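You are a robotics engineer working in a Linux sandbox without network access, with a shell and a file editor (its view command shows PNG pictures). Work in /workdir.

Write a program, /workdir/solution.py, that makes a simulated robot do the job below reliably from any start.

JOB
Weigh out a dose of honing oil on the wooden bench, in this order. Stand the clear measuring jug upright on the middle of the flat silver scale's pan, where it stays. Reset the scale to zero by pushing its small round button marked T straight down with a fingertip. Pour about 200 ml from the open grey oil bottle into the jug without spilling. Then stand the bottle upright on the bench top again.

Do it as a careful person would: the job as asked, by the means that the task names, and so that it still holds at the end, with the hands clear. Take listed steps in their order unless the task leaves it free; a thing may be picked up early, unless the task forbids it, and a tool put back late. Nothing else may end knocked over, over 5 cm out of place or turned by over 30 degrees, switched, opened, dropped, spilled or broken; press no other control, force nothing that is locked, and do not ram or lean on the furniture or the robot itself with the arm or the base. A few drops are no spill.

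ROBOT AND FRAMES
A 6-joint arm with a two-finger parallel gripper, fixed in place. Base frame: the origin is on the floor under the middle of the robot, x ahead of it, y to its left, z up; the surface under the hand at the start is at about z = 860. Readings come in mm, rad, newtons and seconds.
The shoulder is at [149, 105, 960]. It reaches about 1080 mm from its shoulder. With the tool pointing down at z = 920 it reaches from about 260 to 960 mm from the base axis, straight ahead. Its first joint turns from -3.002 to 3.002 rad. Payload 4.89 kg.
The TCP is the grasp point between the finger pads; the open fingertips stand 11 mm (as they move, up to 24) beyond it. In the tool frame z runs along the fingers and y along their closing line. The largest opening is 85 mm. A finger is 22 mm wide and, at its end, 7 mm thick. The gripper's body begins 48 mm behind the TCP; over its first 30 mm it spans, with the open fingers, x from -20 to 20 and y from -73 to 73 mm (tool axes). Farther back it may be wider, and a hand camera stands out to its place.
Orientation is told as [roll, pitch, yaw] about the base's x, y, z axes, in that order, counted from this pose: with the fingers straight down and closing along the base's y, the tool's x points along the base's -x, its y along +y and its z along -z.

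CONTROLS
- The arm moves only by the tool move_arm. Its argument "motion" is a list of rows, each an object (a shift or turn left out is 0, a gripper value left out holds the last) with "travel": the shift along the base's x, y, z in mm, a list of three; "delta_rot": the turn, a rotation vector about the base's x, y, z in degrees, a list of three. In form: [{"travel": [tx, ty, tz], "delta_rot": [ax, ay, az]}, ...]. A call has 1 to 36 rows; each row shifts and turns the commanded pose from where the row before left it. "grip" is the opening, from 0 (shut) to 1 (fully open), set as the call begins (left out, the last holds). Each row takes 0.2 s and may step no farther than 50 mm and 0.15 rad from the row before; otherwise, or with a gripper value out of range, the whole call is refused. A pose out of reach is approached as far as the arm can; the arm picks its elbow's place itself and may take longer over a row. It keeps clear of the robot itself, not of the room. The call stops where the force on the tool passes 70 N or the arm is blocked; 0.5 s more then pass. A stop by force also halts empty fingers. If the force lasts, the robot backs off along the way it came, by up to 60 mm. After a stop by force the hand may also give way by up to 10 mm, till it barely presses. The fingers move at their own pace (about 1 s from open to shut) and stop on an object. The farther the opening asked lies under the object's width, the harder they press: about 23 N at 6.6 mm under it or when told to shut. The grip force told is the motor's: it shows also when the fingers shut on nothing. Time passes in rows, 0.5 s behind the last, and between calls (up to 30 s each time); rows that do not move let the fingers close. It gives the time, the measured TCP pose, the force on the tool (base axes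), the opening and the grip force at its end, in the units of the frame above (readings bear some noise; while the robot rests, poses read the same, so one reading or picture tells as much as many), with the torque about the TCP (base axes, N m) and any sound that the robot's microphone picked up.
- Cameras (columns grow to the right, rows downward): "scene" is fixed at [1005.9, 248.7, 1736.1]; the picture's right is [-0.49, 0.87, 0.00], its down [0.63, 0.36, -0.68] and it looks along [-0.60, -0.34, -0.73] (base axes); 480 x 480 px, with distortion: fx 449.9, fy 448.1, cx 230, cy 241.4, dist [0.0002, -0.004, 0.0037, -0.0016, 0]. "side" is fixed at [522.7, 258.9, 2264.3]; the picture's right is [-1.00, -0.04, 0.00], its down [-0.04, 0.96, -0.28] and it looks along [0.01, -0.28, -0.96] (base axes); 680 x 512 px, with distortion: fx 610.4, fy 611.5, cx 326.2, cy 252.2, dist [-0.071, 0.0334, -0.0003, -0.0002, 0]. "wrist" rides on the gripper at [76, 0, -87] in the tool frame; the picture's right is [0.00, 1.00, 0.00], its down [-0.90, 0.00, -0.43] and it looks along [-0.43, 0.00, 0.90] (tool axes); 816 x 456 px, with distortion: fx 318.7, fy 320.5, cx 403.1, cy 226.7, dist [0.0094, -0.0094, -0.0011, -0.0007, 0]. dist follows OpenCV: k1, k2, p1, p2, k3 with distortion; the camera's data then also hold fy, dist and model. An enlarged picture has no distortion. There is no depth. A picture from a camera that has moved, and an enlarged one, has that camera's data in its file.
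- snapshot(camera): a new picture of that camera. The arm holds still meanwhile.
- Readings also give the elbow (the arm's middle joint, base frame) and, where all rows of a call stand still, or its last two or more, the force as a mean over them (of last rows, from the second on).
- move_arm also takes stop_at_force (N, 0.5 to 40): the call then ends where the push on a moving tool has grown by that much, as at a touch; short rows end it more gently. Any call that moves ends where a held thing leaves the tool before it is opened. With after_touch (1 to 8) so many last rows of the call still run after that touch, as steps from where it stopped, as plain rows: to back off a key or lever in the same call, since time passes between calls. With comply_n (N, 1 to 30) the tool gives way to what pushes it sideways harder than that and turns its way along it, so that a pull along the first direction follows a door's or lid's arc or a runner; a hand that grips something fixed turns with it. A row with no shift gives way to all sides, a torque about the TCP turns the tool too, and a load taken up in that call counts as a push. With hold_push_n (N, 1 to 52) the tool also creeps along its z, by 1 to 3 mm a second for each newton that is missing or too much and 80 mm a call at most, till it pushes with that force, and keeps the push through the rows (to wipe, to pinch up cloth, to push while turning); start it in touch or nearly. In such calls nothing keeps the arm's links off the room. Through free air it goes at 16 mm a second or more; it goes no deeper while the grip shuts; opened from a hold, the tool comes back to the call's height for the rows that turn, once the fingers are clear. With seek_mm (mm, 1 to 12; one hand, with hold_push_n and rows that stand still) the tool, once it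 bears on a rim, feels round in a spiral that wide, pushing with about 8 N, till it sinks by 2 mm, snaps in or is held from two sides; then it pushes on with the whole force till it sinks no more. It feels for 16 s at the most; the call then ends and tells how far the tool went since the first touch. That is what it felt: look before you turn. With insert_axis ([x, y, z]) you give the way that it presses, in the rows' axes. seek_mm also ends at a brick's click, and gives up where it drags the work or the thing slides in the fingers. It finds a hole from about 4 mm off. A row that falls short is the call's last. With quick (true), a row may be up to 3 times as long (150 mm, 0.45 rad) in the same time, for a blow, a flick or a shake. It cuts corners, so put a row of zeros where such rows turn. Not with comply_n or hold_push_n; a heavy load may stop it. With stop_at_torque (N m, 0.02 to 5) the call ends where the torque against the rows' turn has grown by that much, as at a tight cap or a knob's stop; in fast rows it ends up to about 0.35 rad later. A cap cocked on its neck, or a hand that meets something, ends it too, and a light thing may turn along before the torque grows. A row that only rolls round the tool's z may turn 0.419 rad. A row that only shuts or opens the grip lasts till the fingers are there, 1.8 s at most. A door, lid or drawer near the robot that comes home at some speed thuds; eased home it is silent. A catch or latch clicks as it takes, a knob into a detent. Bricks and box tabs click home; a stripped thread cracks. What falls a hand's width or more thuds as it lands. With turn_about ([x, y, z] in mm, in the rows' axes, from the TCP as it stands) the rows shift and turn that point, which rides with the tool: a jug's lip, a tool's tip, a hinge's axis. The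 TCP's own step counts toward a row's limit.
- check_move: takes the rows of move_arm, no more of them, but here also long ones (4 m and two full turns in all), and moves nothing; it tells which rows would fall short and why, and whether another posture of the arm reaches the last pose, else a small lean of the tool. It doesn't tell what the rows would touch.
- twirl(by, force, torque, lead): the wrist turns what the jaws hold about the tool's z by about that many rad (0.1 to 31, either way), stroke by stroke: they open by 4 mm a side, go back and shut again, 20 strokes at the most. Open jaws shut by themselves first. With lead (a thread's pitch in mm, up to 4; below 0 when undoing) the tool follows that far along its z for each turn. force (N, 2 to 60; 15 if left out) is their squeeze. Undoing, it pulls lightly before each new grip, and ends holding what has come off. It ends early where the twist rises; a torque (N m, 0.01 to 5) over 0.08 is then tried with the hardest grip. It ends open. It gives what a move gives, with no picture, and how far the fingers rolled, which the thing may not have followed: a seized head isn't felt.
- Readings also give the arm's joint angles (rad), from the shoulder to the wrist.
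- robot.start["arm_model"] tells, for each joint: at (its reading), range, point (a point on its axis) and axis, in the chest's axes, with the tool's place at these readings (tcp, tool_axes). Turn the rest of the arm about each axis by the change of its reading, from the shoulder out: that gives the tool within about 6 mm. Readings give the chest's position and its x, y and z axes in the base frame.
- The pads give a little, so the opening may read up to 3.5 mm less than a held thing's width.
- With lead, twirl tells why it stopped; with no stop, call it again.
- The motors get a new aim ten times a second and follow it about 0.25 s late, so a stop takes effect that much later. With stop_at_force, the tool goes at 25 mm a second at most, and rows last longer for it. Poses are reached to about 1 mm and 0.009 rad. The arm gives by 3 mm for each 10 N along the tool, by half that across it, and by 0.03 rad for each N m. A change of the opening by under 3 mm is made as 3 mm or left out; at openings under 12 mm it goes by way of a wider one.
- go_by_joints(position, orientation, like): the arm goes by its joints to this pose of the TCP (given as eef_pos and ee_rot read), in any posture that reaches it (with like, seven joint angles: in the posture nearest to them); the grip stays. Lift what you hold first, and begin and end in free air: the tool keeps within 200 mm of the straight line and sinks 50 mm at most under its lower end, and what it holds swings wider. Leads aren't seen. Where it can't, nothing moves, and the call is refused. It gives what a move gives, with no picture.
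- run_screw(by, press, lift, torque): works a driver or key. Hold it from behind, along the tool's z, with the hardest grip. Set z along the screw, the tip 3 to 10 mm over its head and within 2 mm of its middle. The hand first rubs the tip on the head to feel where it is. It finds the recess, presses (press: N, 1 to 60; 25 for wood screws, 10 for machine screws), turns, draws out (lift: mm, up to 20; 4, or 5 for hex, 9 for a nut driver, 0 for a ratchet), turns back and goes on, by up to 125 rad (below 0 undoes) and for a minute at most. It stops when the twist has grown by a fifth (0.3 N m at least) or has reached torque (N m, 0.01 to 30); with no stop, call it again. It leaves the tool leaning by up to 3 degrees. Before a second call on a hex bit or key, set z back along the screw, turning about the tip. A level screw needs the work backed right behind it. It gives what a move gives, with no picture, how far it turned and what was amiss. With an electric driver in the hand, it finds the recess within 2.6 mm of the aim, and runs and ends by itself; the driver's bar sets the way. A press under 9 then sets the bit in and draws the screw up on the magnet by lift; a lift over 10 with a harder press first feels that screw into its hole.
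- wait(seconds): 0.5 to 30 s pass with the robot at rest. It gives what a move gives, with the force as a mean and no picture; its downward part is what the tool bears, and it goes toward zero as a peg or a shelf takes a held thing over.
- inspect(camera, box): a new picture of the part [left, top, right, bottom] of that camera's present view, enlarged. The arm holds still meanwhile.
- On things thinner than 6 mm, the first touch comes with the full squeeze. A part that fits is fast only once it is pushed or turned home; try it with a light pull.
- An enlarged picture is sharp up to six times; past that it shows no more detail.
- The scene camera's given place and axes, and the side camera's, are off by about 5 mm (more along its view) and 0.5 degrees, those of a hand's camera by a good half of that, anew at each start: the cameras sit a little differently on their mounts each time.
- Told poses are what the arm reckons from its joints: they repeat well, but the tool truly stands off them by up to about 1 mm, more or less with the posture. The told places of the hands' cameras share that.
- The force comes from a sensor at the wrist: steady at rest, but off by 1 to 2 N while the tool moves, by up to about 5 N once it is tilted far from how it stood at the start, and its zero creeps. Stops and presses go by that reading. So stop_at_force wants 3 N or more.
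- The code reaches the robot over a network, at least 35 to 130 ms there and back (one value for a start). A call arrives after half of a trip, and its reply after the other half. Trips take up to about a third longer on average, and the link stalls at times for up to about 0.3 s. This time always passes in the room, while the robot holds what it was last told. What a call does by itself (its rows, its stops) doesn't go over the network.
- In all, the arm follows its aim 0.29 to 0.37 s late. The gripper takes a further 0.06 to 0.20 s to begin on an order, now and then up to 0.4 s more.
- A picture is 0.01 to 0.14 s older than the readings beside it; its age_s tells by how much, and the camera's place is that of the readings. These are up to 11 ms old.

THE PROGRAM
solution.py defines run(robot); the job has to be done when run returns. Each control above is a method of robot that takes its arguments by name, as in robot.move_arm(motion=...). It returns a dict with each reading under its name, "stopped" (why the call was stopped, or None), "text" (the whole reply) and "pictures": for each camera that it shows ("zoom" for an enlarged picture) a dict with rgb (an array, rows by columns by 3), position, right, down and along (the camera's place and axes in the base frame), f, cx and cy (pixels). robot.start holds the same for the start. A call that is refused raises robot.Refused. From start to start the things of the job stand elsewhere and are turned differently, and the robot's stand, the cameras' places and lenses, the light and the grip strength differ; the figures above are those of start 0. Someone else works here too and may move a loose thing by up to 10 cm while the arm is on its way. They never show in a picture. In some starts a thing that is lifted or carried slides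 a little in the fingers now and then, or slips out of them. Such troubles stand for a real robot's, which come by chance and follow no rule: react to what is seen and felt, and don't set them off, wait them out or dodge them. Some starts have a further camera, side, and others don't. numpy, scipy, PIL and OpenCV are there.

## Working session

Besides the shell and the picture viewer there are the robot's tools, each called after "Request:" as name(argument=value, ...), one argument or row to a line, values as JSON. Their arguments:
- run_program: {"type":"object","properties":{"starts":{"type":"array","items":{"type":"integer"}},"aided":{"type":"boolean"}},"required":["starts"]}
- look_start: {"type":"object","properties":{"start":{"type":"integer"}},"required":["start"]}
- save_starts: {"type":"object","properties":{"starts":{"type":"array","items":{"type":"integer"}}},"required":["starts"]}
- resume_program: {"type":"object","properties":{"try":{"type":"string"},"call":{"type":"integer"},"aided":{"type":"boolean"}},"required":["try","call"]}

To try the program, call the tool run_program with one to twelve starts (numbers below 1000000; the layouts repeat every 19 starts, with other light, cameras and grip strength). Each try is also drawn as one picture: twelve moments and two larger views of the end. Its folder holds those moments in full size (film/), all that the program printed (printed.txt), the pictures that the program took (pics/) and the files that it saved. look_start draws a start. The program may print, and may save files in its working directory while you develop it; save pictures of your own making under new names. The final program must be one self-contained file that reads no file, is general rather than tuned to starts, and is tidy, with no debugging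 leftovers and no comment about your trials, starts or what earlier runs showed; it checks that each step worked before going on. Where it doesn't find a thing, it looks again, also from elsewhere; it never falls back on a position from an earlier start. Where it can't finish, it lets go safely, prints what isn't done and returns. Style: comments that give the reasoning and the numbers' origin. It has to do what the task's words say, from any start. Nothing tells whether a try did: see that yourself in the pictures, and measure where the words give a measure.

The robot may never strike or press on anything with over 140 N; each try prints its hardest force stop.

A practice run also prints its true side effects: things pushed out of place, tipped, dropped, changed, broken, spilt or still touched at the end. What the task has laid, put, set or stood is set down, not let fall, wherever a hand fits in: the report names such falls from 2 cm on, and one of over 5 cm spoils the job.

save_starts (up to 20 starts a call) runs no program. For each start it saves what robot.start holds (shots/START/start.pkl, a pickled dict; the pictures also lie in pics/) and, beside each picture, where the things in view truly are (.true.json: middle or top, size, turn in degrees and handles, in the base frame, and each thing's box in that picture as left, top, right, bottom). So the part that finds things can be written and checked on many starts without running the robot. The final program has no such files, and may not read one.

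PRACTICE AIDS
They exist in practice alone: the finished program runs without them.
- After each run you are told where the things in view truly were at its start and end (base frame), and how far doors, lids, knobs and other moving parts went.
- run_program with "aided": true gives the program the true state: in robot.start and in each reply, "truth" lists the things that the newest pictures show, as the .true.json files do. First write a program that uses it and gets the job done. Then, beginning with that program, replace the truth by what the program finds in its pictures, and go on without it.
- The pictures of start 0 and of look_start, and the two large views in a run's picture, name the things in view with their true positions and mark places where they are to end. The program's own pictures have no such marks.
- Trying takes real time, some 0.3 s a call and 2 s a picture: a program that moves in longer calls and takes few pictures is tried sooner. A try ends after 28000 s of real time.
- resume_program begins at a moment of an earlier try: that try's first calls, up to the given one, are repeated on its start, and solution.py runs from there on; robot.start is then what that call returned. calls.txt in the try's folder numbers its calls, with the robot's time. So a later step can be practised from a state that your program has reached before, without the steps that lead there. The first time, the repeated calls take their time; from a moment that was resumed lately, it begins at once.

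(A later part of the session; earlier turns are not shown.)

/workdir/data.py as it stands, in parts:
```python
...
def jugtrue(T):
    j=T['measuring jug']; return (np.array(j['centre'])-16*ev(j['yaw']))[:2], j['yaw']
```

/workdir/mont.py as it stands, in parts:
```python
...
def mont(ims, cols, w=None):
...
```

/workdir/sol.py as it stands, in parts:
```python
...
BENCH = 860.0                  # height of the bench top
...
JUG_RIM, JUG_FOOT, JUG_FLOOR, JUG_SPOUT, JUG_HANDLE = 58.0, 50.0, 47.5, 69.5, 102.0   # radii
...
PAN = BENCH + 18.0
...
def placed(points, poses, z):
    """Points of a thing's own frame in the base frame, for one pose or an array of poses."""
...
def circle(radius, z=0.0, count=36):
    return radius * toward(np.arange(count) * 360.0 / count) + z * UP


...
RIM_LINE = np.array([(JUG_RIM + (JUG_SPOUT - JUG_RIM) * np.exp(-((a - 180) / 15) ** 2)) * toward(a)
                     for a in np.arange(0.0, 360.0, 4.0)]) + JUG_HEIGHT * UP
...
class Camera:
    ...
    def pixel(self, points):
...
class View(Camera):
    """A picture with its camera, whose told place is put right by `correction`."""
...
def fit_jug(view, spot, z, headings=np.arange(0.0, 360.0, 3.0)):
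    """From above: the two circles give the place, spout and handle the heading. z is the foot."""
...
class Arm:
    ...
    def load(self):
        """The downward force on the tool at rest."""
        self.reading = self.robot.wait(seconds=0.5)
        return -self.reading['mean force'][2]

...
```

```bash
    def routes(self, outline, start, goal, lift):
        """Ways to carry a thing, as (cost, its frames), cheapest first: straight or by one corner,
        turning early, late or all along. It rides `lift` above whatever lies under it."""
        line = (goal - start) * [1, 1, 0]
        across = toward(bearing(line) + 90)
        corners = [start + line / 2] + [start + share * line + offset * across
                                        for share in (0.1, 0.5, 0.9)
                                        for offset in (-200, -130, -80, -40, 40, 80, 130, 200)]
        shares = np.linspace(0, 1, 25)
        found = []
        for corner, turning in itertools.product(corners, ((0, 1), (0, 0.4), (0.3, 0.7), (0.6, 1))):
            marks = np.array([0, apart(start, corner), apart(start, corner) + apart(corner, goal)])
            poses = np.stack([np.interp(shares * marks[2], marks, [start[k], corner[k], goal[k]])
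                              for k in (0, 1)] + [np.interp(shares, turning, (start[2], goal[2]))], -1)
            steps = np.r_[0, np.linalg.norm(np.diff(poses, axis=0), axis=1)]    # a degree as a mm
            way = np.cumsum(steps)
            points = placed(outline, poses, 0)
            # The thing fits where it stands, so the margin begins at nothing there.
            margin = np.minimum(10.0, 0.3 * way)[:, None]
            under = np.max([np.where(self.chart.read(distance, points) < margin,
                                     height - outline[:, 2], 0)
                            for distance, height in self.layers], axis=(0, 2))
            if np.isfinite(under).all():
                overhang = (self.chart.read(self.edge, points) < 5).mean(-1)
                ramps = under - 0.6 * np.maximum(abs(way - way[:, None]) - steps.max(), 0)
                heights = BENCH + lift + ramps.max(1)
                cost = steps @ (1 + under / 8 + 12 * overhang) + 3 * under.max()
                found.append((cost, poses, heights))
        for cost, poses, heights in sorted(found, key=lambda route: route[0]):
            yield cost, [standing(pose, z) for pose, z in zip(poses, heights)]


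class Pour:
    """The bottle's frames as it tips toward `direction`, its lip over the jug."""

    def __init__(self, jug, direction):
        self.jug, self.direction = jug, direction
        self.lip = MOUTH_RADIUS * toward(CORNER) + LIP * UP
        self.tilts = np.linspace(FIRST_TILT, LAST_TILT, 9)
        self.heights = [self.least_height(tilt) for tilt in self.tilts]

    def attitude(self, tilt, direction):
        return turn_z(direction) @ turn_y(tilt) @ turn_z(-CORNER)

    def lip_over_jug(self, tilt, height):
        axes = self.attitude(tilt, self.direction)
        lip = at(self.jug, PAN + JUG_HEIGHT + height) - LIP_BEFORE_AXIS * toward(self.direction)
        return frame(axes, lip - axes @ self.lip)

    def least_height(self, tilt):
        """How high over the rim the lip has to be for the bottle's shoulder to clear the jug."""
        bottle = self.lip_over_jug(tilt, 0.0)
        skin = BOTTLE_SKIN @ bottle[:3, :3].T + bottle[:3, 3]
        level = cdist(skin[:, :2], placed(RIM_LINE, self.jug, 0)[:, :2]).min(1)
        near = level < RIM_CLEARANCE
        needed = np.sqrt(RIM_CLEARANCE ** 2 - level[near] ** 2) + PAN + JUG_HEIGHT - skin[near, 2]
        return max(needed.max(), 30.0)

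    def at_tilt(self, tilt):
        return self.lip_over_jug(tilt, np.interp(tilt, self.tilts, self.heights))

    def foot(self, heading):
        """The upright pose from which it rises: right under where its foot will be."""
        return self.at_tilt(FIRST_TILT)[:3, 3] * [1, 1, 0] + heading * UP

    def rise(self, upright):
        """From the upright frame at that place up to the first tilt."""
        end = self.at_tilt(FIRST_TILT)[:3, 3]
        swing = wrap(bearing(upright[:3, 0]) + CORNER - self.direction)
        return [frame(self.attitude(share * FIRST_TILT, self.direction + (1 - share) * swing),
                      upright[:3, 3] + share * (end - upright[:3, 3]))
                for share in np.linspace(0, 1, 12)[1:]]


E
python - <<'E'
s=open('/workdir/src/a_head.py').read()
s=s.replace("from scipy.spatial.transform import Rotation\n","from scipy.spatial.distance import cdist\nfrom scipy.spatial.transform import Rotation\n")
open('/workdir/src/a_head.py','w').write(s)
s=open('/workdir/src/b_see.py').read()
i=s.index('class View'); j=s.index('    def pixel')
s=s[:i]+'''class Camera:
    """A camera's lens, from the data of a picture, and its frame (right, down, along, place)."""

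    def __init__(self, picture, pose):
        self.picture = picture
        self.eye, self.axes = pose[:3, 3], pose[:3, :3].T

'''+s[j:]
s=s.replace('''    def sample(self, points):''','''
def camera_frame(picture):
    axes = np.array([picture['right'], picture['down'], picture['along']], float).T
    return frame(axes, picture['position'])


class View(Camera):
    """A picture with its camera, whose told place is put right by `correction`."""

    def __init__(self, picture, correction=0.0):
        super().__init__(picture, shifted(camera_frame(picture), correction))
        rgb = cv2.GaussianBlur(np.float32(picture['rgb']), (0, 0), 0.8)
        self.colours = np.log(rgb + 4) @ CHANNELS.T      # the 4 keeps the grain of black small

    def sample(self, points):''')
open('/workdir/src/b_see.py','w').write(s)
E
cat > src/f_job.py <<'E'
# ------------------------------------------------------------------------------------------------
# The job
# ------------------------------------------------------------------------------------------------
# Sweeps of the survey, as (x, z, yaw) of the hand and its places along y. The later ones, from
# elsewhere, are for what the first doesn't show.
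SWEEPS = [((480, 1300, 0), (-420, -130, 160)),
          ((580, 1260, 0), (280, 20, -260, -500)),
          ((430, 1260, -40), (-520, -260, 20, 280))]
# For a close look at each thing: the height to aim at, the camera's distance, the radius to
# enlarge, and the least evidence of a true fit (midway between true fits and the best false ones).
LOOKS = {'scale': (PAN, 420.0, 150.0, 0.47),
         'jug': (BENCH + JUG_HEIGHT, 280.0, 125.0, 0.31),
         'bottle': (BENCH + 170.0, 310.0, 110.0, 0.55)}


class Sight:
    """Finds the three things with the hand camera, and keeps a chart of the bare bench."""

    def __init__(self, robot, arm):
        self.robot, self.arm = robot, arm
        self.lens = robot.start['pictures']['wrist']
        self.mount = np.linalg.inv(arm.tool) @ camera_frame(self.lens)
        self.offset = np.zeros(3)        # the error of the camera's mount, in the tool's axes
        self.chart = Chart(250.0, 1050.0, -820.0, 600.0)
        self.free = np.zeros(self.chart.points.shape[:2], bool)
        self.wood = None
        self.views = []                  # those of the latest survey
        self.poses = {}

    def view(self, picture):
        return View(picture, self.arm.tool[:3, :3] @ self.offset)

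    def wide(self):
        view = self.view(self.robot.snapshot(camera='wrist')['pictures']['wrist'])
        if self.wood is not None:
            self.free |= is_wood(self.chart.flatten(view, BENCH), self.wood)
        return view

    def enlarged(self, target, radius, name='wrist'):
        """An enlarged view of the ball round the target; None if that isn't in the picture."""
        picture = self.robot.start['pictures'][name]
        camera = Camera(picture, self.arm.tool @ self.mount if name == 'wrist'
                        else camera_frame(picture))
        corners = camera.pixel(target + circle(radius))
        size = picture['rgb'].shape[1::-1]
        low, high = np.clip(corners.min(0), 0, size), np.clip(corners.max(0), 0, size)
        if (high - low).min() < 12:
            return None
        zoom = self.robot.inspect(camera=name, box=[int(v) for v in (*low, *high)])['pictures']['zoom']
        return self.view(zoom) if name == 'wrist' else View(zoom)

    def survey(self, sweep):
        (x, z, yaw), places = SWEEPS[sweep]
        if abs(self.arm.tool[1, 3] - places[-1]) < abs(self.arm.tool[1, 3] - places[0]):
            places = places[::-1]
        self.views = []
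        for y in places:
            self.arm.travel(frame(turn_z(yaw) @ DOWNWARD, [x, y, z]), grip=1.0)
            self.views.append(self.wide())
        if self.wood is None:
            self.wood = wood_colour(self.views)
            for view in self.views:
                self.free |= is_wood(self.chart.flatten(view, BENCH), self.wood)

    def fit(self, name, view, guess):
        if name == 'scale':
            return fit_scale(view, guess)
        if name == 'bottle':
            return fit_bottle(view, guess)
        return max((fit_jug(view, guess, z) for z in self.jug_levels(guess)), key=lambda f: f[1])

    def jug_levels(self, pose):
        """The height of what a jug at this place stands on."""
        scale = self.poses.get('scale')
        if scale is not None:
            x, y, _ = (at(pose, 0) - at(scale, 0)) @ turn_z(scale[2])
            if PLATE_FRONT < x < PLATE_BACK and abs(y) < PLATE_SIDE:
                return [PAN]
        return [BENCH]

    def search(self, name, views, chart, guesses=()):
        """(pose, evidence) of all that might be the thing in these views, the likeliest first."""
        finder = dict(scale=scale_candidates, jug=jug_candidates, bottle=bottle_candidates)[name]
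        fits = [max((self.fit(name, view, spot) for view in views), key=lambda fit: fit[1])
                for spot in [*guesses, *finder(views, chart, self.wood)]]
        return sorted(fits, key=lambda fit: -fit[1])

    def look_at(self, name, guess, yaws=(0, -40, 40)):
        """Looks from above at the guess, and follows the thing if it stands a little way off.
        Gives its pose, or None if it isn't there."""
        height, distance, radius, enough = LOOKS[name]
        for _ in range(3):
            middle = at(guess, height) - (25 * toward(guess[2]) if name == 'scale' else 0)
            tool = next(viewpoints(middle, distance, yaws), None)
            if tool is None:
                return None
            self.arm.travel(tool, grip=1.0)
            pose, evidence = self.search(name, [self.wide()], Chart.around(guess, 260.0), [guess])[0]
            if apart(pose, guess) < 30 or evidence < 0.8 * enough:
                close = self.enlarged(middle, radius)
                pose, evidence = self.fit(name, close, pose if apart(pose, guess) < 30 else guess)
                return pose if evidence > enough else None
            guess = pose
        return None

    def locate(self, name):
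        """The thing's present pose: where it was last seen, else where a survey suggests."""
        pose = self.look_at(name, self.poses[name]) if name in self.poses else None
        for sweep in range(len(SWEEPS)):
            if pose is None:
                if sweep or name in self.poses or not self.views:
                    self.survey(sweep)
                guesses = self.search(name, self.views, self.chart)[:2]
                looks = (self.look_at(name, guess) for guess, _ in guesses)
                pose = next((found for found in looks if found is not None), None)
        if pose is None:
            raise Failed(f'the {name} is not to be seen standing on the bench')
        self.poses[name] = pose
        return pose

    def calibrate(self):
        """The camera sits some mm off its told place. That error turns with the hand, so it shows
        as the difference between two looks at the scale from opposite sides."""
        first, first_axes = self.locate('scale'), self.arm.tool[:3, :3]
        second = self.look_at('scale', first, yaws=(-160, -130, -100))
        if second is not None and apart(first, second) < 20:
            lever = (self.arm.tool[:3, :3] - first_axes)[:2, :2]
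            self.offset[:2] = np.linalg.solve(lever, (first - second)[:2])
            self.poses['scale'] = first + first_axes @ self.offset * [1, 1, 0]

    def jug_is_at(self, pose):
        """A last check from right above the rim: someone may have moved the jug meanwhile."""
        z = self.jug_levels(pose)[0]
        found, evidence = fit_jug(self.wide(), pose, z, pose[2] + np.arange(-30.0, 31.0, 3.0))
        print('jug_is_at', found - pose, evidence)
        return evidence > 0.2 and apart(found, pose) < 8 and abs(wrap(found[2] - pose[2])) < 20

    def bottle_is_at(self, pose):
        """The same for the bottle, of which little but the mouth is in view from so near."""
        found, evidence = fit_mouth(self.wide(), pose)
        print('bottle_is_at', found - pose, evidence)
        return evidence > 0.5 and apart(found, pose) < 10


class Job:
    def __init__(self, robot):
        self.robot = robot
        self.arm = Arm(robot)
        self.sight = Sight(robot, self.arm)
        self.poses = self.sight.poses

    # ---- What is in the way ----

    def skin(self, name):
        pose = self.poses[name]
        if name == 'bottle':
            return placed(BOTTLE_SKIN[::7], pose, BENCH)
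        return placed(JUG_SKIN, pose, self.sight.jug_levels(pose)[0])

    def ground(self, obstacle):
        return Ground(self.sight.chart, self.sight.free, self.poses['scale'], self.poses['bottle'],
                      self.skin(obstacle))

    def lower(self, clearance, force):
        """Lowers a load until what is under it takes that force. The force is watched all the
        way, as the load may have slid down in the fingers. True if it touched."""
        if self.arm.shift(-(clearance - 7) * UP, step=4.0, stop_at_force=force):
            self.arm.shift(-22 * UP, step=2.0, stop_at_force=force)
        return self.arm.reading['stopped'] is not None

    # ---- The jug ----

    def plan_jug(self):
        """The grasp and the route to the middle of the pan. There the handle points to a far
        corner, so that neither it nor the spout is in the way of the button or of the bottle."""
        jug, scale = self.poses['jug'], self.poses['scale']
        ground, bottle = self.ground('bottle'), self.skin('bottle')
        foot = standing(jug, self.sight.jug_levels(jug)[0])
        options = []
        for handle, dislike in ((-45, 0), (-60, 20), (-30, 20), (75, 300)):
            swing = wrap(scale[2] + handle - jug[2])
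            for total in (swing, swing - 360 * np.sign(swing)):
                goal = np.array([scale[0], scale[1], jug[2] + total])
                routes = itertools.islice(ground.routes(JUG_PRINT, jug, goal, CARRY), 0, 12, 3)
                options += [(cost + dislike, route) for cost, route in routes]
        for _, route in sorted(options, key=lambda option: option[0]):
            end = standing([scale[0], scale[1], bearing(route[-1][:3, 0])], PAN)
            # A quarter turn from the handle, the wall is clear of both handle and spout.
            for around, yaw in itertools.product((-90, 90, -70, 70, -110, 110), (90, -90)):
                grasp = rim_grasp(around, -yaw * np.sign(around))
                path = [shifted(foot, CRUISE * UP - (foot @ grasp)[2, 3] * UP), foot, *route, end,
                        shifted(end, 150 * UP)]
                if feasible([pose @ grasp for pose in path], bottle, margin=20.0, slack=0.05):
                    return foot @ grasp, [pose @ grasp for pose in route], end
        raise Failed('there is no way to carry the jug to the scale')

    def holds_jug(self):
        return 2.0 < self.arm.gap < 9.0           # the wall reads about 5 mm

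    def carry_jug(self):
        """One attempt to stand the jug on the pan, from wherever it was last seen."""
        arm = self.arm
        pinch, route, end = self.plan_jug()
        arm.travel(backed_off(pinch, 55.0), grip=0.5)
        if not self.sight.jug_is_at(self.poses['jug']):
            return
        if arm.follow([pinch], step=5.0, stop_at_force=5.0):
            arm.grip(0.0)
            carried = self.holds_jug() and arm.follow(route, step=25.0, swing=7.5)
            if carried and self.holds_jug():
                self.lower(route[-1][2, 3] - (end @ pinch)[2, 3] * 0 - (PAN + JUG_HEIGHT - 20), 3.0)
            below = arm.tool @ np.linalg.inv(np.linalg.inv(end) @ route[-1])
            self.poses['jug'] = np.array([below[0, 3], below[1, 3], bearing(below[:3, 0])])
        arm.grip(0.5)
        arm.follow([backed_off(arm.tool, 60.0)], step=20.0)

    def place_jug(self):
        for _ in range(7):
            if apart(self.sight.locate('jug'), self.poses['scale']) < 10:
                return
            self.carry_jug()
        raise Failed('the jug does not stand on the middle of the pan')

    # ---- The scale ----

    def press_button(self):
        arm, scale = self.arm, self.poses['scale']
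        top = placed(BUTTON, scale, PAN) + SHUT_TIPS * UP
        obstacles = np.vstack([self.skin('jug'), self.skin('bottle')])
        # The hand's narrow side faces the jug, which is only 60 mm from the button.
        facing = bearing(at(scale, 0) - top)
        for offset, yaw in itertools.product((1, 5), (0, -20, 20, -40, 40)):
            touch = frame(turn_z(facing + yaw) @ DOWNWARD, top - offset * toward(facing))
            if feasible([shifted(touch, 240 * UP), touch], obstacles, margin=6.0):
                break
        else:
            raise Failed('the hand has no room to press the button')
        arm.travel(shifted(touch, 150 * UP), grip=0.0)
        arm.follow([shifted(touch, 45 * UP)], step=20.0)
        if arm.follow([shifted(touch, 6 * UP)], step=5.0, stop_at_force=6.0):
            # The button clicks at about 2 N and bottoms at 4 N.
            rows = [dict(travel=[0, 0, -1.0])] * 14 + [dict(travel=[0, 0, 6.0])] * 2
            arm.reading = self.robot.move_arm(motion=rows, stop_at_force=4.0, after_touch=2)
        arm.follow([shifted(arm.tool, 160 * UP)], step=25.0)

    # ---- The bottle ----

    def plan_pour(self, bottle, ground, spare=0.0):
        """For the bottle standing at that pose: the grasp, the tool's way from there to the first
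        tilt, and the pour. None if the arm can't do that. `spare` asks for room for errors."""
        jug, obstacle = self.poses['jug'], self.skin('jug')
        limits = dict(margin=15.0 + 10 * spare, slack=0.08 * spare)
        grasp = standing(bottle, BENCH) @ SIDE_GRASP
        ready = backed_off(grasp, STAND_OFF)
        if not feasible([grasp, ready, shifted(ready, (CRUISE - ready[2, 3]) * UP)], obstacle, **limits):
            return None
        for direction in (-15, -22, -8, -30):
            pour = Pour(jug, self.poses['scale'][2] + direction)
            if not feasible([pour.at_tilt(tilt) @ SIDE_GRASP for tilt in pour.tilts], obstacle):
                continue
            for heading in (55, 65, 45, 80):
                goal = pour.foot(bottle[2] + wrap(heading - bottle[2]))
                for _, route in itertools.islice(ground.routes(BOTTLE_PRINT, bottle, goal, CARRY), 0, 12, 3):
                    way = [pose @ SIDE_GRASP for pose in route + pour.rise(route[-1])]
                    if feasible([grasp, *way], obstacle, **limits):
                        return grasp, way, pour
        return None

    def plan_turn(self, ground):
        """A free place and a heading from which the bottle can be poured, and the tool's way to
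        bring it there by its neck."""
        bottle, obstacle = self.poses['bottle'], self.skin('jug')
        foot = Pour(self.poses['jug'], self.poses['scale'][2] - 15).foot(60.0)
        places = np.array(list(itertools.product(np.arange(-240.0, 241.0, 20.0), np.arange(-300.0, 301.0, 20.0),
                                                 (50.0, 65.0, 80.0, 95.0, 115.0, 135.0)))) + at(bottle, 0)
        places = places[ground.room(BOTTLE_PRINT, places) > 22]
        # What counts is the whole way that it is carried: there, then to the jug and back.
        costs = (1.5 * np.linalg.norm((places - bottle)[:, :2], axis=1)
                 + np.linalg.norm(places - foot, axis=1))
        for place in places[np.argsort(costs)][:600]:
            if self.plan_pour(place, ground, spare=1.0) is None:
                continue
            goal = at(place, bottle[2] + wrap(place[2] - bottle[2], 180.0))
            for _, route in itertools.islice(ground.routes(BOTTLE_PRINT, bottle, goal, CARRY - 6), 4):
                for grasp in NECK_GRASPS:
                    path = [pose @ grasp for pose in (standing(bottle, BENCH), *route)]
                    if feasible([shifted(path[0], 80 * UP), *path, shifted(path[-1], 60 * UP)],
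                                obstacle, slack=0.05):
                        return path, grasp
        raise Failed('there is no place from which the bottle could be poured')

    def turn_bottle(self, ground):
        arm = self.arm
        path, grasp = self.plan_turn(ground)
        arm.travel(backed_off(path[0], 65.0), grip=1.0)
        if not self.sight.bottle_is_at(self.poses['bottle']):
            return
        if arm.follow(path[:1], step=5.0, stop_at_force=6.0):
            arm.grip(0.0)
            if 28 < arm.gap < 42 and arm.follow(path[1:], step=16.0, swing=5.0):
                self.lower(path[-1][2, 3] - path[0][2, 3], 7.0)
            below = arm.tool @ np.linalg.inv(grasp)
            self.poses['bottle'] = np.array([below[0, 3], below[1, 3], bearing(below[:3, 0])])
        arm.grip(1.0)
        arm.shift(70 * UP, step=20.0)

    def pour_once(self, grasp, way, pour):
        arm = self.arm
        ready = backed_off(grasp, STAND_OFF)
        arm.travel(shifted(ready, 100 * UP), grip=1.0)
        arm.follow([ready], step=25.0)
        if not self.sight.bottle_is_at(self.poses['bottle']):
            return False
        poured = False
        if arm.follow([grasp], step=5.0, stop_at_force=6.0):
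            arm.grip(0.0)
            if 50 < arm.gap < 64 and arm.follow(way, step=20.0, swing=5.0):
                self.dose(pour)
                poured = True
                if arm.follow(way[::-1], step=20.0, swing=5.0):
                    self.lower(way[0][2, 3] - grasp[2, 3], 6.0)
            below = arm.tool @ np.linalg.inv(SIDE_GRASP)
            self.poses['bottle'] = np.array([below[0, 3], below[1, 3], bearing(below[:3, 0])])
        arm.grip(1.0)
        arm.follow([backed_off(arm.tool, STAND_OFF)], step=15.0)
        return poured

    def pour_oil(self):
        for _ in range(8):
            bottle = self.sight.locate('bottle')
            ground = self.ground('jug')
            plans = (self.plan_pour(bottle + flip * UP, ground) for flip in (0, 180))
            plan = next((plan for plan in plans if plan is not None), None)
            if plan is None:
                self.turn_bottle(ground)
            elif self.pour_once(*plan):
                return
        raise Failed('the oil is not poured')

    def run(self):
        self.sight.calibrate()
        self.sight.locate('bottle')
        self.place_jug()
        self.press_button()
        self.sight.locate('scale')
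        self.pour_oil()
        self.sight.locate('bottle')
        self.sight.locate('scale')


def run(robot):
    Job(robot).run()
E
python - <<'E'
s=open('/workdir/src/b_see.py').read()
s=s.replace("def bottle_candidates(views, chart, wood, free):","def bottle_candidates(views, chart, wood):")
s=s.replace('''    clear = chart.mean_at(free, [circle(r) for r in (70, 80)])
    return chart.peaks(solid ** 2 * np.max(grey, axis=0) * clear ** 2 * (0.1 + mouth), 3)
''','''    bare = np.any([is_wood(chart.flatten(view, BENCH), wood) for view in views], axis=0)
    clear = chart.mean_at(bare, [circle(r) for r in (70, 80)])
    return (chart.peaks(solid ** 2 * np.max(grey, axis=0) * clear ** 2 * (0.1 + mouth), 2)
            + chart.peaks(solid * clear * mouth, 2))
''')
i=s.index('def fit_bottle')
s=s[:i]+'''def mouth_evidence(view, poses, gap):
    mouth = circle(MOUTH_RADIUS, MOUTH_SEEN)
    return edge_evidence(view, mouth, outward(mouth), poses, BENCH, gap)


def fit_mouth(view, spot):
    return refine(lambda poses, gap: mouth_evidence(view, poses, gap), np.array(spot, float),
                  ((12.0, 0.0, 4.0), (3.0, 0.0, 2.0)))


def fit_bottle(view, spot):
    """The mouth gives the place, the outline of the body the heading."""
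    def evidence_near(pose):
        line, normals = bottle_outline(view, pose)
        return lambda poses, gap: (mouth_evidence(view, poses, gap)
                                   + edge_evidence(view, line, normals, poses, BENCH, gap)) / 2

    mouth, _ = fit_mouth(view, spot)
    poses = [at(mouth, heading) for heading in np.arange(0.0, 180.0, 5.0)]
    pose = max(poses, key=lambda p: evidence_near(p)(p, 4.0))
    for stage in ((4.5, 6.0, 3.0), (1.8, 2.4, 2.0), (0.9, 1.2, 1.5)):
        pose, value = refine(evidence_near(pose), pose, [stage])
    return pose, value


'''
open('/workdir/src/b_see.py','w').write(s)
s=open('/workdir/src/f_job.py').read()
s=s.replace("return foot @ grasp, [pose @ grasp for pose in route], end","return grasp, [pose @ grasp for pose in (foot, *route, end)]")
i=s.index("        pinch, route, end = self.plan_jug()"); j=s.index("        arm.grip(0.5)\n")
s=s[:i]+'''        grasp, (pinch, *route, end) = self.plan_jug()
        arm.travel(backed_off(pinch, 55.0), grip=0.5)
        if not self.sight.jug_is_at(self.poses['jug']):
            return
        if arm.follow([pinch], step=5.0, stop_at_force=5.0):
            arm.grip(0.0)
            if self.holds_jug() and arm.follow(route, step=25.0, swing=7.5) and self.holds_jug():
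                self.lower(route[-1][2, 3] - end[2, 3], 3.0)
            below = arm.tool @ np.linalg.inv(grasp)
            self.poses['jug'] = np.array([below[0, 3], below[1, 3], bearing(below[:3, 0])])
'''+s[j:]
open('/workdir/src/f_job.py','w').write(s)
E
cat > dev.py <<'E'
"""dev wrapper: logs every call, and the truth when aided"""
import sys,time,pickle,traceback; sys.path.insert(0,'/workdir')
import numpy as np, sol
np.set_printoptions(precision=2,suppress=True,linewidth=200)
class Log:
    def __init__(s,r): s.r=r; s.start=r.start; s.Refused=r.Refused; s.T={}; s.n=0; s.data=[]; s.note(r.start); s.last=r.start; s.f=open('log.txt','w')
    def note(s,r):
        t=r.get('truth')
        if t:
            if isinstance(t,dict): t=t.get('things',t)
            s.T.update({x['name']:x for x in t})
    def __getattr__(s,name):
        def f(**k):
            r=getattr(s.r,name)(**k); s.n+=1; s.note(r)
            who='<'.join(x.name for x in traceback.extract_stack()[-2::-1] if x.filename.endswith('sol.py') and x.name not in('run','<genexpr>','<lambda>'))[:60]
            if 'eef_pos' in r:
                s.last=r; ex=''
                R=sol.Rotation.from_euler('xyz',r['ee_rot']).as_matrix()@sol.DOWNWARD
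                for nm in('measuring jug','honing oil bottle'):
                    t=s.T.get(nm)
                    if t and np.linalg.norm(np.array(t['centre'])-r['eef_pos'])<135: ex+=f" {nm[-3:]} {((np.array(t['centre'])-r['eef_pos'])@R).round()} tilt {t.get('tilt')} foot {t.get('foot_top_z',[0])[0]}"
                print(s.n,who,len(k.get('motion',[])),'t',r['time_s'],r['eef_pos'],'F',r.get('mean force',r['wrist_force']),'gap',r['finger_gap'],r['finger_force'],r.get('heard',''),(r['stopped'] or '')[:70],[kk for kk in r if 'reach' in kk] or '',ex,file=s.f,flush=True)
            else:
                print(s.n,who,name,file=s.f,flush=True)
                for p in r['pictures'].values(): s.data.append((who,p,dict(s.T),{a:s.last[a] for a in('eef_pos','ee_rot','time_s')}))
            return r
        return f
def run(robot,cls=None,save=True):
    L=Log(robot); job=(cls or sol.Job)(L); t=time.time()
    fit=job.sight.look_at
    def look_at(name,guess,**k):
        p=fit(name,guess,**k); T=L.T.get(dict(jug='measuring jug',bottle='honing oil bottle',scale='parts scale pan')[name]); e=''
        if T and p is not None:
            c=np.array(T.get('centre') or T['top']); y=T['yaw']
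            if name=='jug': c=c-16*sol.toward(y)
            e=((p-c)[:2],round(sol.wrap(p[2]-y-(90 if name=='scale' else 0),180 if name=='bottle' else 360),1))
        print('   look',name,guess,'->',p,'err',e,file=L.f,flush=True); return p
    job.sight.look_at=look_at
    try: job.run()
    finally:
        print('robot time',L.last['time_s'],'calls',L.n,'real',round(time.time()-t),'cpu',round(time.process_time()),'offset',job.sight.offset)
        if save: pickle.dump(L.data,open('pics.pkl','wb'))
E
cat > solution.py <<'E'
import sys; sys.path.insert(0,'/workdir')
import dev, sol, numpy as np
class J(sol.Job):
    def dose(s,pour):
        D=sol.placed(sol.DISPLAY,s.poses['scale'],sol.PAN)
        s.sight.wide()
        for th in [60,64,67,69]+list(np.arange(70,84.1,1)):
            s.arm.follow([pour.at_tilt(th)@sol.SIDE_GRASP],step=10,swing=1.5); print(th,s.arm.reading['time_s'],np.round(sol.change(s.arm.tool,pour.at_tilt(th)@sol.SIDE_GRASP),1).tolist())
            s.sight.enlarged(D,50)
            if th in(76,80,82):
                for k in range(4): s.arm.load(); s.sight.enlarged(D,50)
        s.sight.wide()
        s.arm.follow([pour.at_tilt(t)@sol.SIDE_GRASP for t in (78,72,66,60,55)],step=20,swing=4)
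def run(robot): dev.run(robot,J)
E
python build.py; python -c "import sol"
```

```text
(no output)
```

Request:
run_program(
  starts=[0],
  aided=true,
)

```text
start 0: the program crashed; ended at 148 s after 81 calls; force stops 0; side effects: none; picture: runs/012_start0/film.png
truly, at the start (base frame, mm): measuring jug middle [503.0, -449.0, 932.0], turned 89.0 degrees; parts scale pan top [718.0, -206.0, 878.0], turned -90.0 degrees; parts scale tare button middle [614.0, -261.0, 879.0], slid to -0.0 (shut 0.0, open 2.0); honing oil bottle middle [600.0, 195.0, 971.0], turned -109.0 degrees; checking bench top top [790.0, -180.0, 860.0], turned 90.0 degrees
truly, at the end (base frame, mm): measuring jug middle [729.0, -217.0, 950.0], turned -45.0 degrees; parts scale pan top [718.0, -206.0, 878.0], turned -90.0 degrees; parts scale tare button middle [614.0, -261.0, 879.0], slid to -0.0 (shut 0.0, open 2.0); honing oil bottle middle [600.0, 195.0, 971.0], turned -109.0 degrees; checking bench top top [790.0, -180.0, 860.0], turned 90.0 degrees; honed gear blank middle [839.0, 229.0, 884.0], turned -120.0 degrees; honed gear blank middle [741.0, 229.0, 884.0], turned 90.0 degrees; honed gear blank middle [839.0, 129.0, 884.0], turned -70.0 degrees; honed gear blank middle [741.0, 129.0, 884.0], turned 140.0 degrees; blue peg tray middle [790.0, 129.0, 893.0], turned -90.0 degrees; sponge middle [790.0, 374.0, 876.0]; honed gear blank middle [839.0, 29.0, 884.0], turned -20.0 degrees; honed gear blank middle [741.0, 29.0, 884.0], turned 110.0 degrees; lid middle [530.0, 350.0, 871.0], turned 90.0 degrees; oil can middle [1080.0, 250.0, 953.0], turned 0.0 degrees; chip brush middle [801.0, 530.0, 890.0], turned -180.0 degrees
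truly, parts that move: parts scale tare button slides from 0 (shut) to 2 (open) mm: -0 at the start, -0 to -0 on the way, -0 at the end; gauge plunger slides from 0 (shut) to 28 (open) mm: -0 at the start, -0 to -0 on the way, -0 at the end; top bench drawer slides from 0 (shut) to 420 (open) mm: 0 at the start, 0 to 0 on the way, 0 at the end; demagnetiser switch turns from 0 (shut) to 90 (open) degrees: 0 at the start, 0 to 0 on the way, 0 at the end
jug_is_at [ 2.  -4.5 33. ] 0.3441177700702397
jug_is_at [  1.5  -3.5 -11. ] 0.34073441075018446
jug_is_at [-13.5  -4.5  22. ] 0.3626076503531419
jug_is_at [-14.5  -3.5 -21. ] 0.32685362550768454
jug_is_at [  1.  -4. -33.] 0.2994983155256729
jug_is_at [ 0.  -4.5 -3. ] 0.2998684875766138
jug_is_at [0.5 2.5 9. ] 0.2883310348268646
robot time 148.4 calls 81 real 142 cpu 8 offset [1.64 1.63 0.  ]
Traceback (most recent call last):
  File "solution.py", line 14, in run
    def run(robot): dev.run(robot,J)
                    ~~~~~~~^^^^^^^^^
  File "/workdir/dev.py", line 39, in run
    try: job.run()
         ~~~~~~~^^
  File "/workdir/sol.py", line 1064, in run
    self.place_jug()
    ~~~~~~~~~~~~~~^^
  File "/workdir/sol.py", line 943, in place_jug
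    raise Failed('the jug does not stand on the middle of the pan')
sol.Failed: the jug does not stand on the middle of the pan
```

```bash
cd /workdir && cut -c1-220 runs/012_start0/log.txt | sed -n '1,32p;70,90p'; cat > t10.py <<'E'
from sol import *; import pickle,sys; from mont import mont; from data import jugtrue
d=pickle.load(open(sys.argv[1]+'/pics.pkl','rb')); ims=[]
def draw(im,v,P,col):
    for u in v.pixel(P).reshape(-1,2): cv2.circle(im,(int(u[0]*4),int(u[1]*4)),5,col,-1,cv2.LINE_AA,2)
for who,p,T,r in d:
    if 'jug_is_at' in who:
        v=View(p); im=p['rgb'][...,::-1].copy(); J,y=jugtrue(T); k=[*J,y]
        draw(im,v,placed(RIM_LINE,k,BENCH),(0,0,255)); draw(im,v,placed(circle(JUG_FLOOR,4),k,BENCH),(0,0,255)); ims.append(im)
cv2.imwrite('v/a.png',mont(ims[:2],2))
E
python t10.py runs/012_start0
```

```text
1 follow<travel<survey<locate<calibrate 9 t 2.5 [479.4, -420.5, 1299.1] F [-0.1, 0.0, 0.4] gap 85.1 0.0    
2 wide<survey<locate<calibrate snapshot
3 follow<travel<survey<locate<calibrate 9 t 5.1 [480.6, -129.2, 1300.4] F [0.1, -0.5, 0.1] gap 85.1 0.1    
4 wide<survey<locate<calibrate snapshot
5 follow<travel<survey<locate<calibrate 9 t 7.8 [480.2, 159.4, 1299.9] F [0.6, -0.5, 0.7] gap 85.1 0.1    
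6 wide<survey<locate<calibrate snapshot
7 follow<travel<look_at<locate<calibrate 13 t 12.3 [723.6, -206.1, 1198.1] F [-0.4, -0.1, -0.4] gap 85.1 0.0    
8 wide<look_at<locate<calibrate snapshot
9 enlarged<look_at<locate<calibrate inspect
   look scale [ 718.5 -205.5    0.2] -> [ 720.  -205.8    0.2] err (array([2. , 0.2]), np.float64(0.2))
10 follow<travel<look_at<calibrate 22 t 17.9 [666.3, -215.3, 1198.4] F [0.1, 0.4, 0.6] gap 85.1 0.1    
11 wide<look_at<calibrate snapshot
12 enlarged<look_at<calibrate inspect
   look scale [ 720.  -205.8    0.2] -> [ 716.3 -203.2   -0. ] err (array([-1.7,  2.8]), np.float64(0.0))
13 follow<travel<look_at<locate 22 t 24.7 [642.0, 192.4, 1240.3] F [0.1, -0.1, -0.3] gap 85.1 0.0    
14 wide<look_at<locate snapshot
15 enlarged<look_at<locate inspect
   look bottle [602.6 193.3  71.2] -> [599.2 195.6  70.4] err (array([-0.8,  0.6]), np.float64(-0.6))
16 follow<travel<look_at<locate<place_jug 17 t 29.6 [544.1, -466.8, 1186.2] F [0.1, -0.7, -0.2] gap 85.1 0.1    
17 wide<look_at<locate<place_jug snapshot
18 enlarged<look_at<locate<place_jug inspect
   look jug [ 503.5 -465.5   88. ] -> [ 502.5 -464.5   89. ] err (array([-0.22,  0.5 ]), np.float64(0.0))
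19 follow<travel<carry_jug<place_jug 16 t 34.6 [562.4, -464.7, 1040.7] F [-0.1, -1.2, -0.3] gap 42.4 0.0     jug [-14.  53. 112.] tilt 0 foot 860.0
20 wide<jug_is_at<carry_jug<place_jug snapshot
21 follow<travel<look_at<locate<place_jug 16 t 38.7 [543.7, -465.2, 1185.7] F [0.3, -0.5, -1.2] gap 85.1 0.0    
22 wide<look_at<locate<place_jug snapshot
23 enlarged<look_at<locate<place_jug inspect
   look jug [ 502.5 -464.5   89. ] -> [ 502.5 -464.    89. ] err (array([-0.22,  1.  ]), np.float64(0.0))
24 follow<travel<carry_jug<place_jug 16 t 43.7 [561.8, -465.2, 1039.8] F [0.0, -1.0, 0.0] gap 42.4 0.0     jug [-15.  52. 111.] tilt 0 foot 860.0
25 wide<jug_is_at<carry_jug<place_jug snapshot
26 follow<carry_jug<place_jug 11 t 46.7 [558.1, -465.1, 984.8] F [-0.2, -0.6, 0.2] gap 42.4 0.1     jug [-15.  52.  56.] tilt 0 foot 860.0
27 grip<carry_jug<place_jug 1 t 48.4 [558.2, -464.9, 984.7] F [-0.17, -0.61, -0.19] gap 5.1 21.1     jug [-14.  53.  55.] tilt 0 foot 860.0
   look jug [739.5 258.  231. ] -> [743.  258.5 233. ] err (array([ 25.31, 464.19]), np.float64(-82.0))
62 follow<travel<carry_jug<place_jug 20 t 111.4 [790.8, 222.1, 1040.7] F [0.2, -0.2, -0.1] gap 42.4 0.1    
63 wide<jug_is_at<carry_jug<place_jug snapshot
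64 follow<travel<look_at<locate<place_jug 20 t 116.2 [758.9, 258.6, 1190.1] F [0.2, -0.1, 0.1] gap 85.1 0.0    
65 wide<look_at<locate<place_jug snapshot
66 enlarged<look_at<locate<place_jug inspect
   look jug [743.  258.5 233. ] -> [744.5 258.  232. ] err (array([ 26.81, 463.69]), np.float64(-83.0))
67 follow<travel<carry_jug<place_jug 20 t 122.2 [790.6, 222.0, 1039.9] F [-0.4, -0.1, 0.8] gap 42.8 0.1    
68 wide<jug_is_at<carry_jug<place_jug snapshot
69 follow<carry_jug<place_jug 11 t 125.2 [789.8, 223.6, 984.3] F [0.1, -0.2, 0.3] gap 42.8 0.1    
70 grip<carry_jug<place_jug 1 t 126.7 [789.9, 223.6, 984.4] F [0.12, -0.2, 0.28] gap 0.0 11.9    
71 grip<carry_jug<place_jug 1 t 128.2 [789.9, 223.6, 984.4] F [0.11, -0.16, 0.29] gap 42.8 0.1    
72 follow<carry_jug<place_jug 4 t 129.8 [791.9, 220.4, 1045.0] F [-0.1, -0.1, -0.2] gap 42.8 0.1    
73 follow<travel<look_at<locate<place_jug 20 t 134.6 [761.5, 259.3, 1189.2] F [0.3, 0.4, 0.2] gap 85.1 0.1    
74 wide<look_at<locate<place_jug snapshot
75 enlarged<look_at<locate<place_jug inspect
   look jug [ 746.25  258.6  -127.83] -> [743.75 258.6  231.  ] err (array([ 26.07, 464.29]), np.float64(-84.0))
76 follow<travel<carry_jug<place_jug 21 t 140.6 [790.4, 220.1, 1040.6] F [-0.3, -0.3, 0.4] gap 42.8 0.1    
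77 wide<jug_is_at<carry_jug<place_jug snapshot
78 follow<carry_jug<place_jug 12 t 143.8 [788.1, 221.9, 985.6] F [-0.3, -0.2, 0.7] gap 42.8 0.0    
79 grip<carry_jug<place_jug 1 t 145.3 [788.1, 221.9, 985.6] F [-0.29, -0.11, 0.71] gap 0.0 18.1    
```

View /workdir/v/a.png

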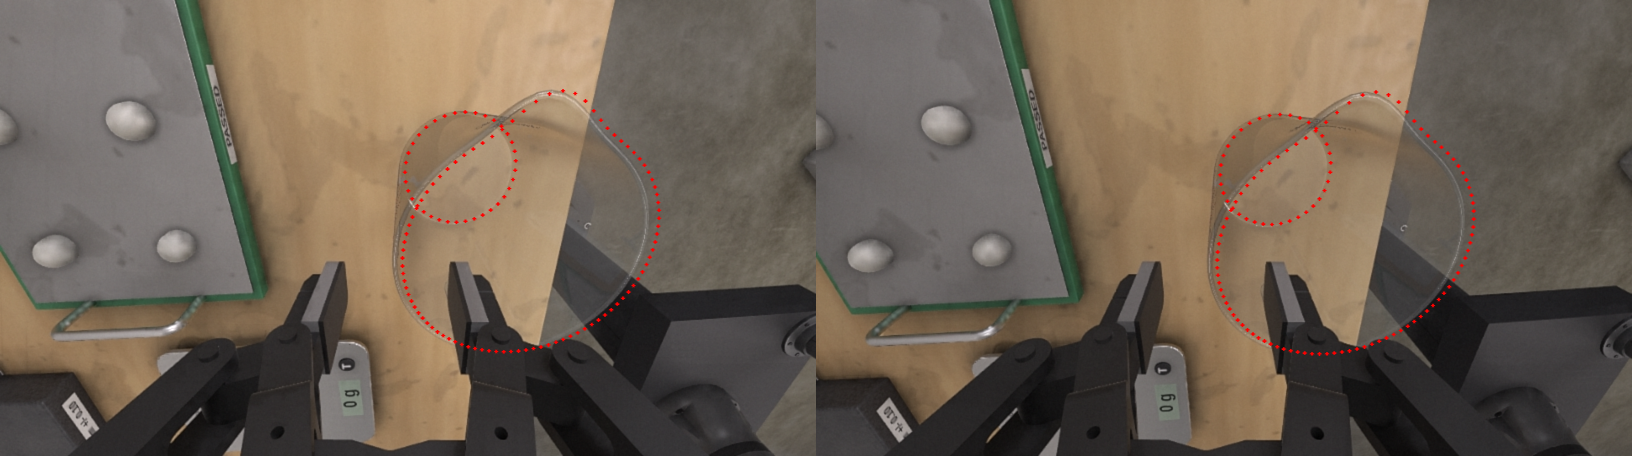

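```bash
cd /workdir && cut -c1-220 runs/012_start0/log.txt | sed -n '32,56p'; cat > t10.py <<'E'
from sol import *; import pickle,sys; from mont import mont; from data import jugtrue
d=pickle.load(open(sys.argv[1]+'/pics.pkl','rb')); ims=[]
def draw(im,v,P,col):
    for u in v.pixel(P).reshape(-1,2): cv2.circle(im,(int(u[0]*4),int(u[1]*4)),4,col,-1,cv2.LINE_AA,2)
for who,p,T,r in d:
    if T['measuring jug']['centre'][2]>945 and len(ims)<2:
        v=View(p); im=p['rgb'][...,::-1].copy(); J,y=jugtrue(T); k,e=fit_jug(v,J,PAN); print(who,k,J,y,e)
        draw(im,v,placed(RIM_LINE,k,PAN),(0,0,255)); draw(im,v,placed(circle(JUG_FLOOR,4),k,PAN),(0,0,255)); ims.append(im)
cv2.imwrite('v/a.png',mont(ims[:2],2))
E
python t10.py runs/012_start0
```

```text
27 grip<carry_jug<place_jug 1 t 48.4 [558.2, -464.9, 984.7] F [-0.17, -0.61, -0.19] gap 5.1 21.1     jug [-14.  53.  55.] tilt 0 foot 860.0
28 follow<carry_jug<place_jug 25 t 54.1 [678.9, -244.7, 1026.6] F [-0.2, 0.0, -1.0] gap 5.1 20.8     jug [-15.  52.  56.] tilt 1 foot 900.0
29 follow<shift<lower<carry_jug<place_jug 5 t 55.8 [678.8, -244.9, 1009.1] F [-0.5, 0.1, -0.8] gap 5.1 21.4     jug [-15.  51.  56.] tilt 1 foot 882.0
30 follow<shift<lower<carry_jug<place_jug 11 t 57.8 [679.0, -245.4, 1002.7] F [0.2, -0.3, 0.2] gap 5.1 21.3  stopped in row 7: the force on the tool changed by as much as was aske   jug [-14.  53.  56.] tilt 0 foot 878.0
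31 grip<carry_jug<place_jug 1 t 59.3 [679.1, -245.3, 1002.6] F [0.12, -0.4, 0.35] gap 42.8 0.1     jug [-15.  52.  56.] tilt 0 foot 878.0
32 follow<carry_jug<place_jug 4 t 60.8 [676.5, -246.9, 1062.7] F [-0.4, -0.6, -0.2] gap 42.8 0.0     jug [-16.  52. 116.] tilt 0 foot 878.0
33 follow<travel<look_at<locate<place_jug 14 t 64.3 [751.3, -178.3, 1186.6] F [-0.1, -0.8, -0.1] gap 85.1 0.1    
34 wide<look_at<locate<place_jug snapshot
35 follow<travel<look_at<locate<place_jug 8 t 66.8 [790.1, -64.1, 1190.2] F [-0.6, -0.4, -1.0] gap 85.1 0.0    
36 wide<look_at<locate<place_jug snapshot
37 follow<travel<look_at<locate<place_jug 8 t 69.3 [769.9, 10.4, 1185.8] F [0.3, -0.2, 0.0] gap 85.1 0.0    
38 wide<look_at<locate<place_jug snapshot
39 enlarged<look_at<locate<place_jug inspect
   look jug [ 719.78 -204.94  -44.98] -> [757.28  43.06  39.  ] err (array([ 39.59, 248.74]), np.float64(84.0))
40 follow<travel<carry_jug<place_jug 14 t 74.1 [795.1, -3.8, 1039.2] F [-0.6, -0.4, -0.3] gap 43.1 0.1    
41 wide<jug_is_at<carry_jug<place_jug snapshot
42 follow<travel<look_at<locate<place_jug 9 t 76.8 [772.5, 43.5, 1190.0] F [0.0, -0.6, -0.2] gap 85.1 0.0    
43 wide<look_at<locate<place_jug snapshot
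44 follow<travel<look_at<locate<place_jug 5 t 78.7 [786.7, 171.5, 1189.6] F [-0.4, -0.9, -0.2] gap 85.1 0.0    
45 wide<look_at<locate<place_jug snapshot
46 follow<travel<look_at<locate<place_jug 8 t 81.1 [761.5, 9.6, 1186.4] F [-0.1, -0.2, -0.1] gap 85.1 0.0    
47 wide<look_at<locate<place_jug snapshot
   look jug [757.28  43.06  39.  ] -> None err 
48 follow<travel<survey<locate<place_jug 10 t 84.0 [480.0, 160.5, 1300.2] F [-0.3, -0.7, 0.1] gap 85.1 0.1    
49 wide<survey<locate<place_jug snapshot
wide<look_at<locate<place_jug [ 722.6862915 -207.1862915  313.       ] [ 717.6862915 -205.6862915] -45.0 0.2850976110961973
wide<look_at<locate<place_jug [ 720.1862915 -204.6862915  328.       ] [ 717.6862915 -205.6862915] -45.0 0.31858351976156457
```

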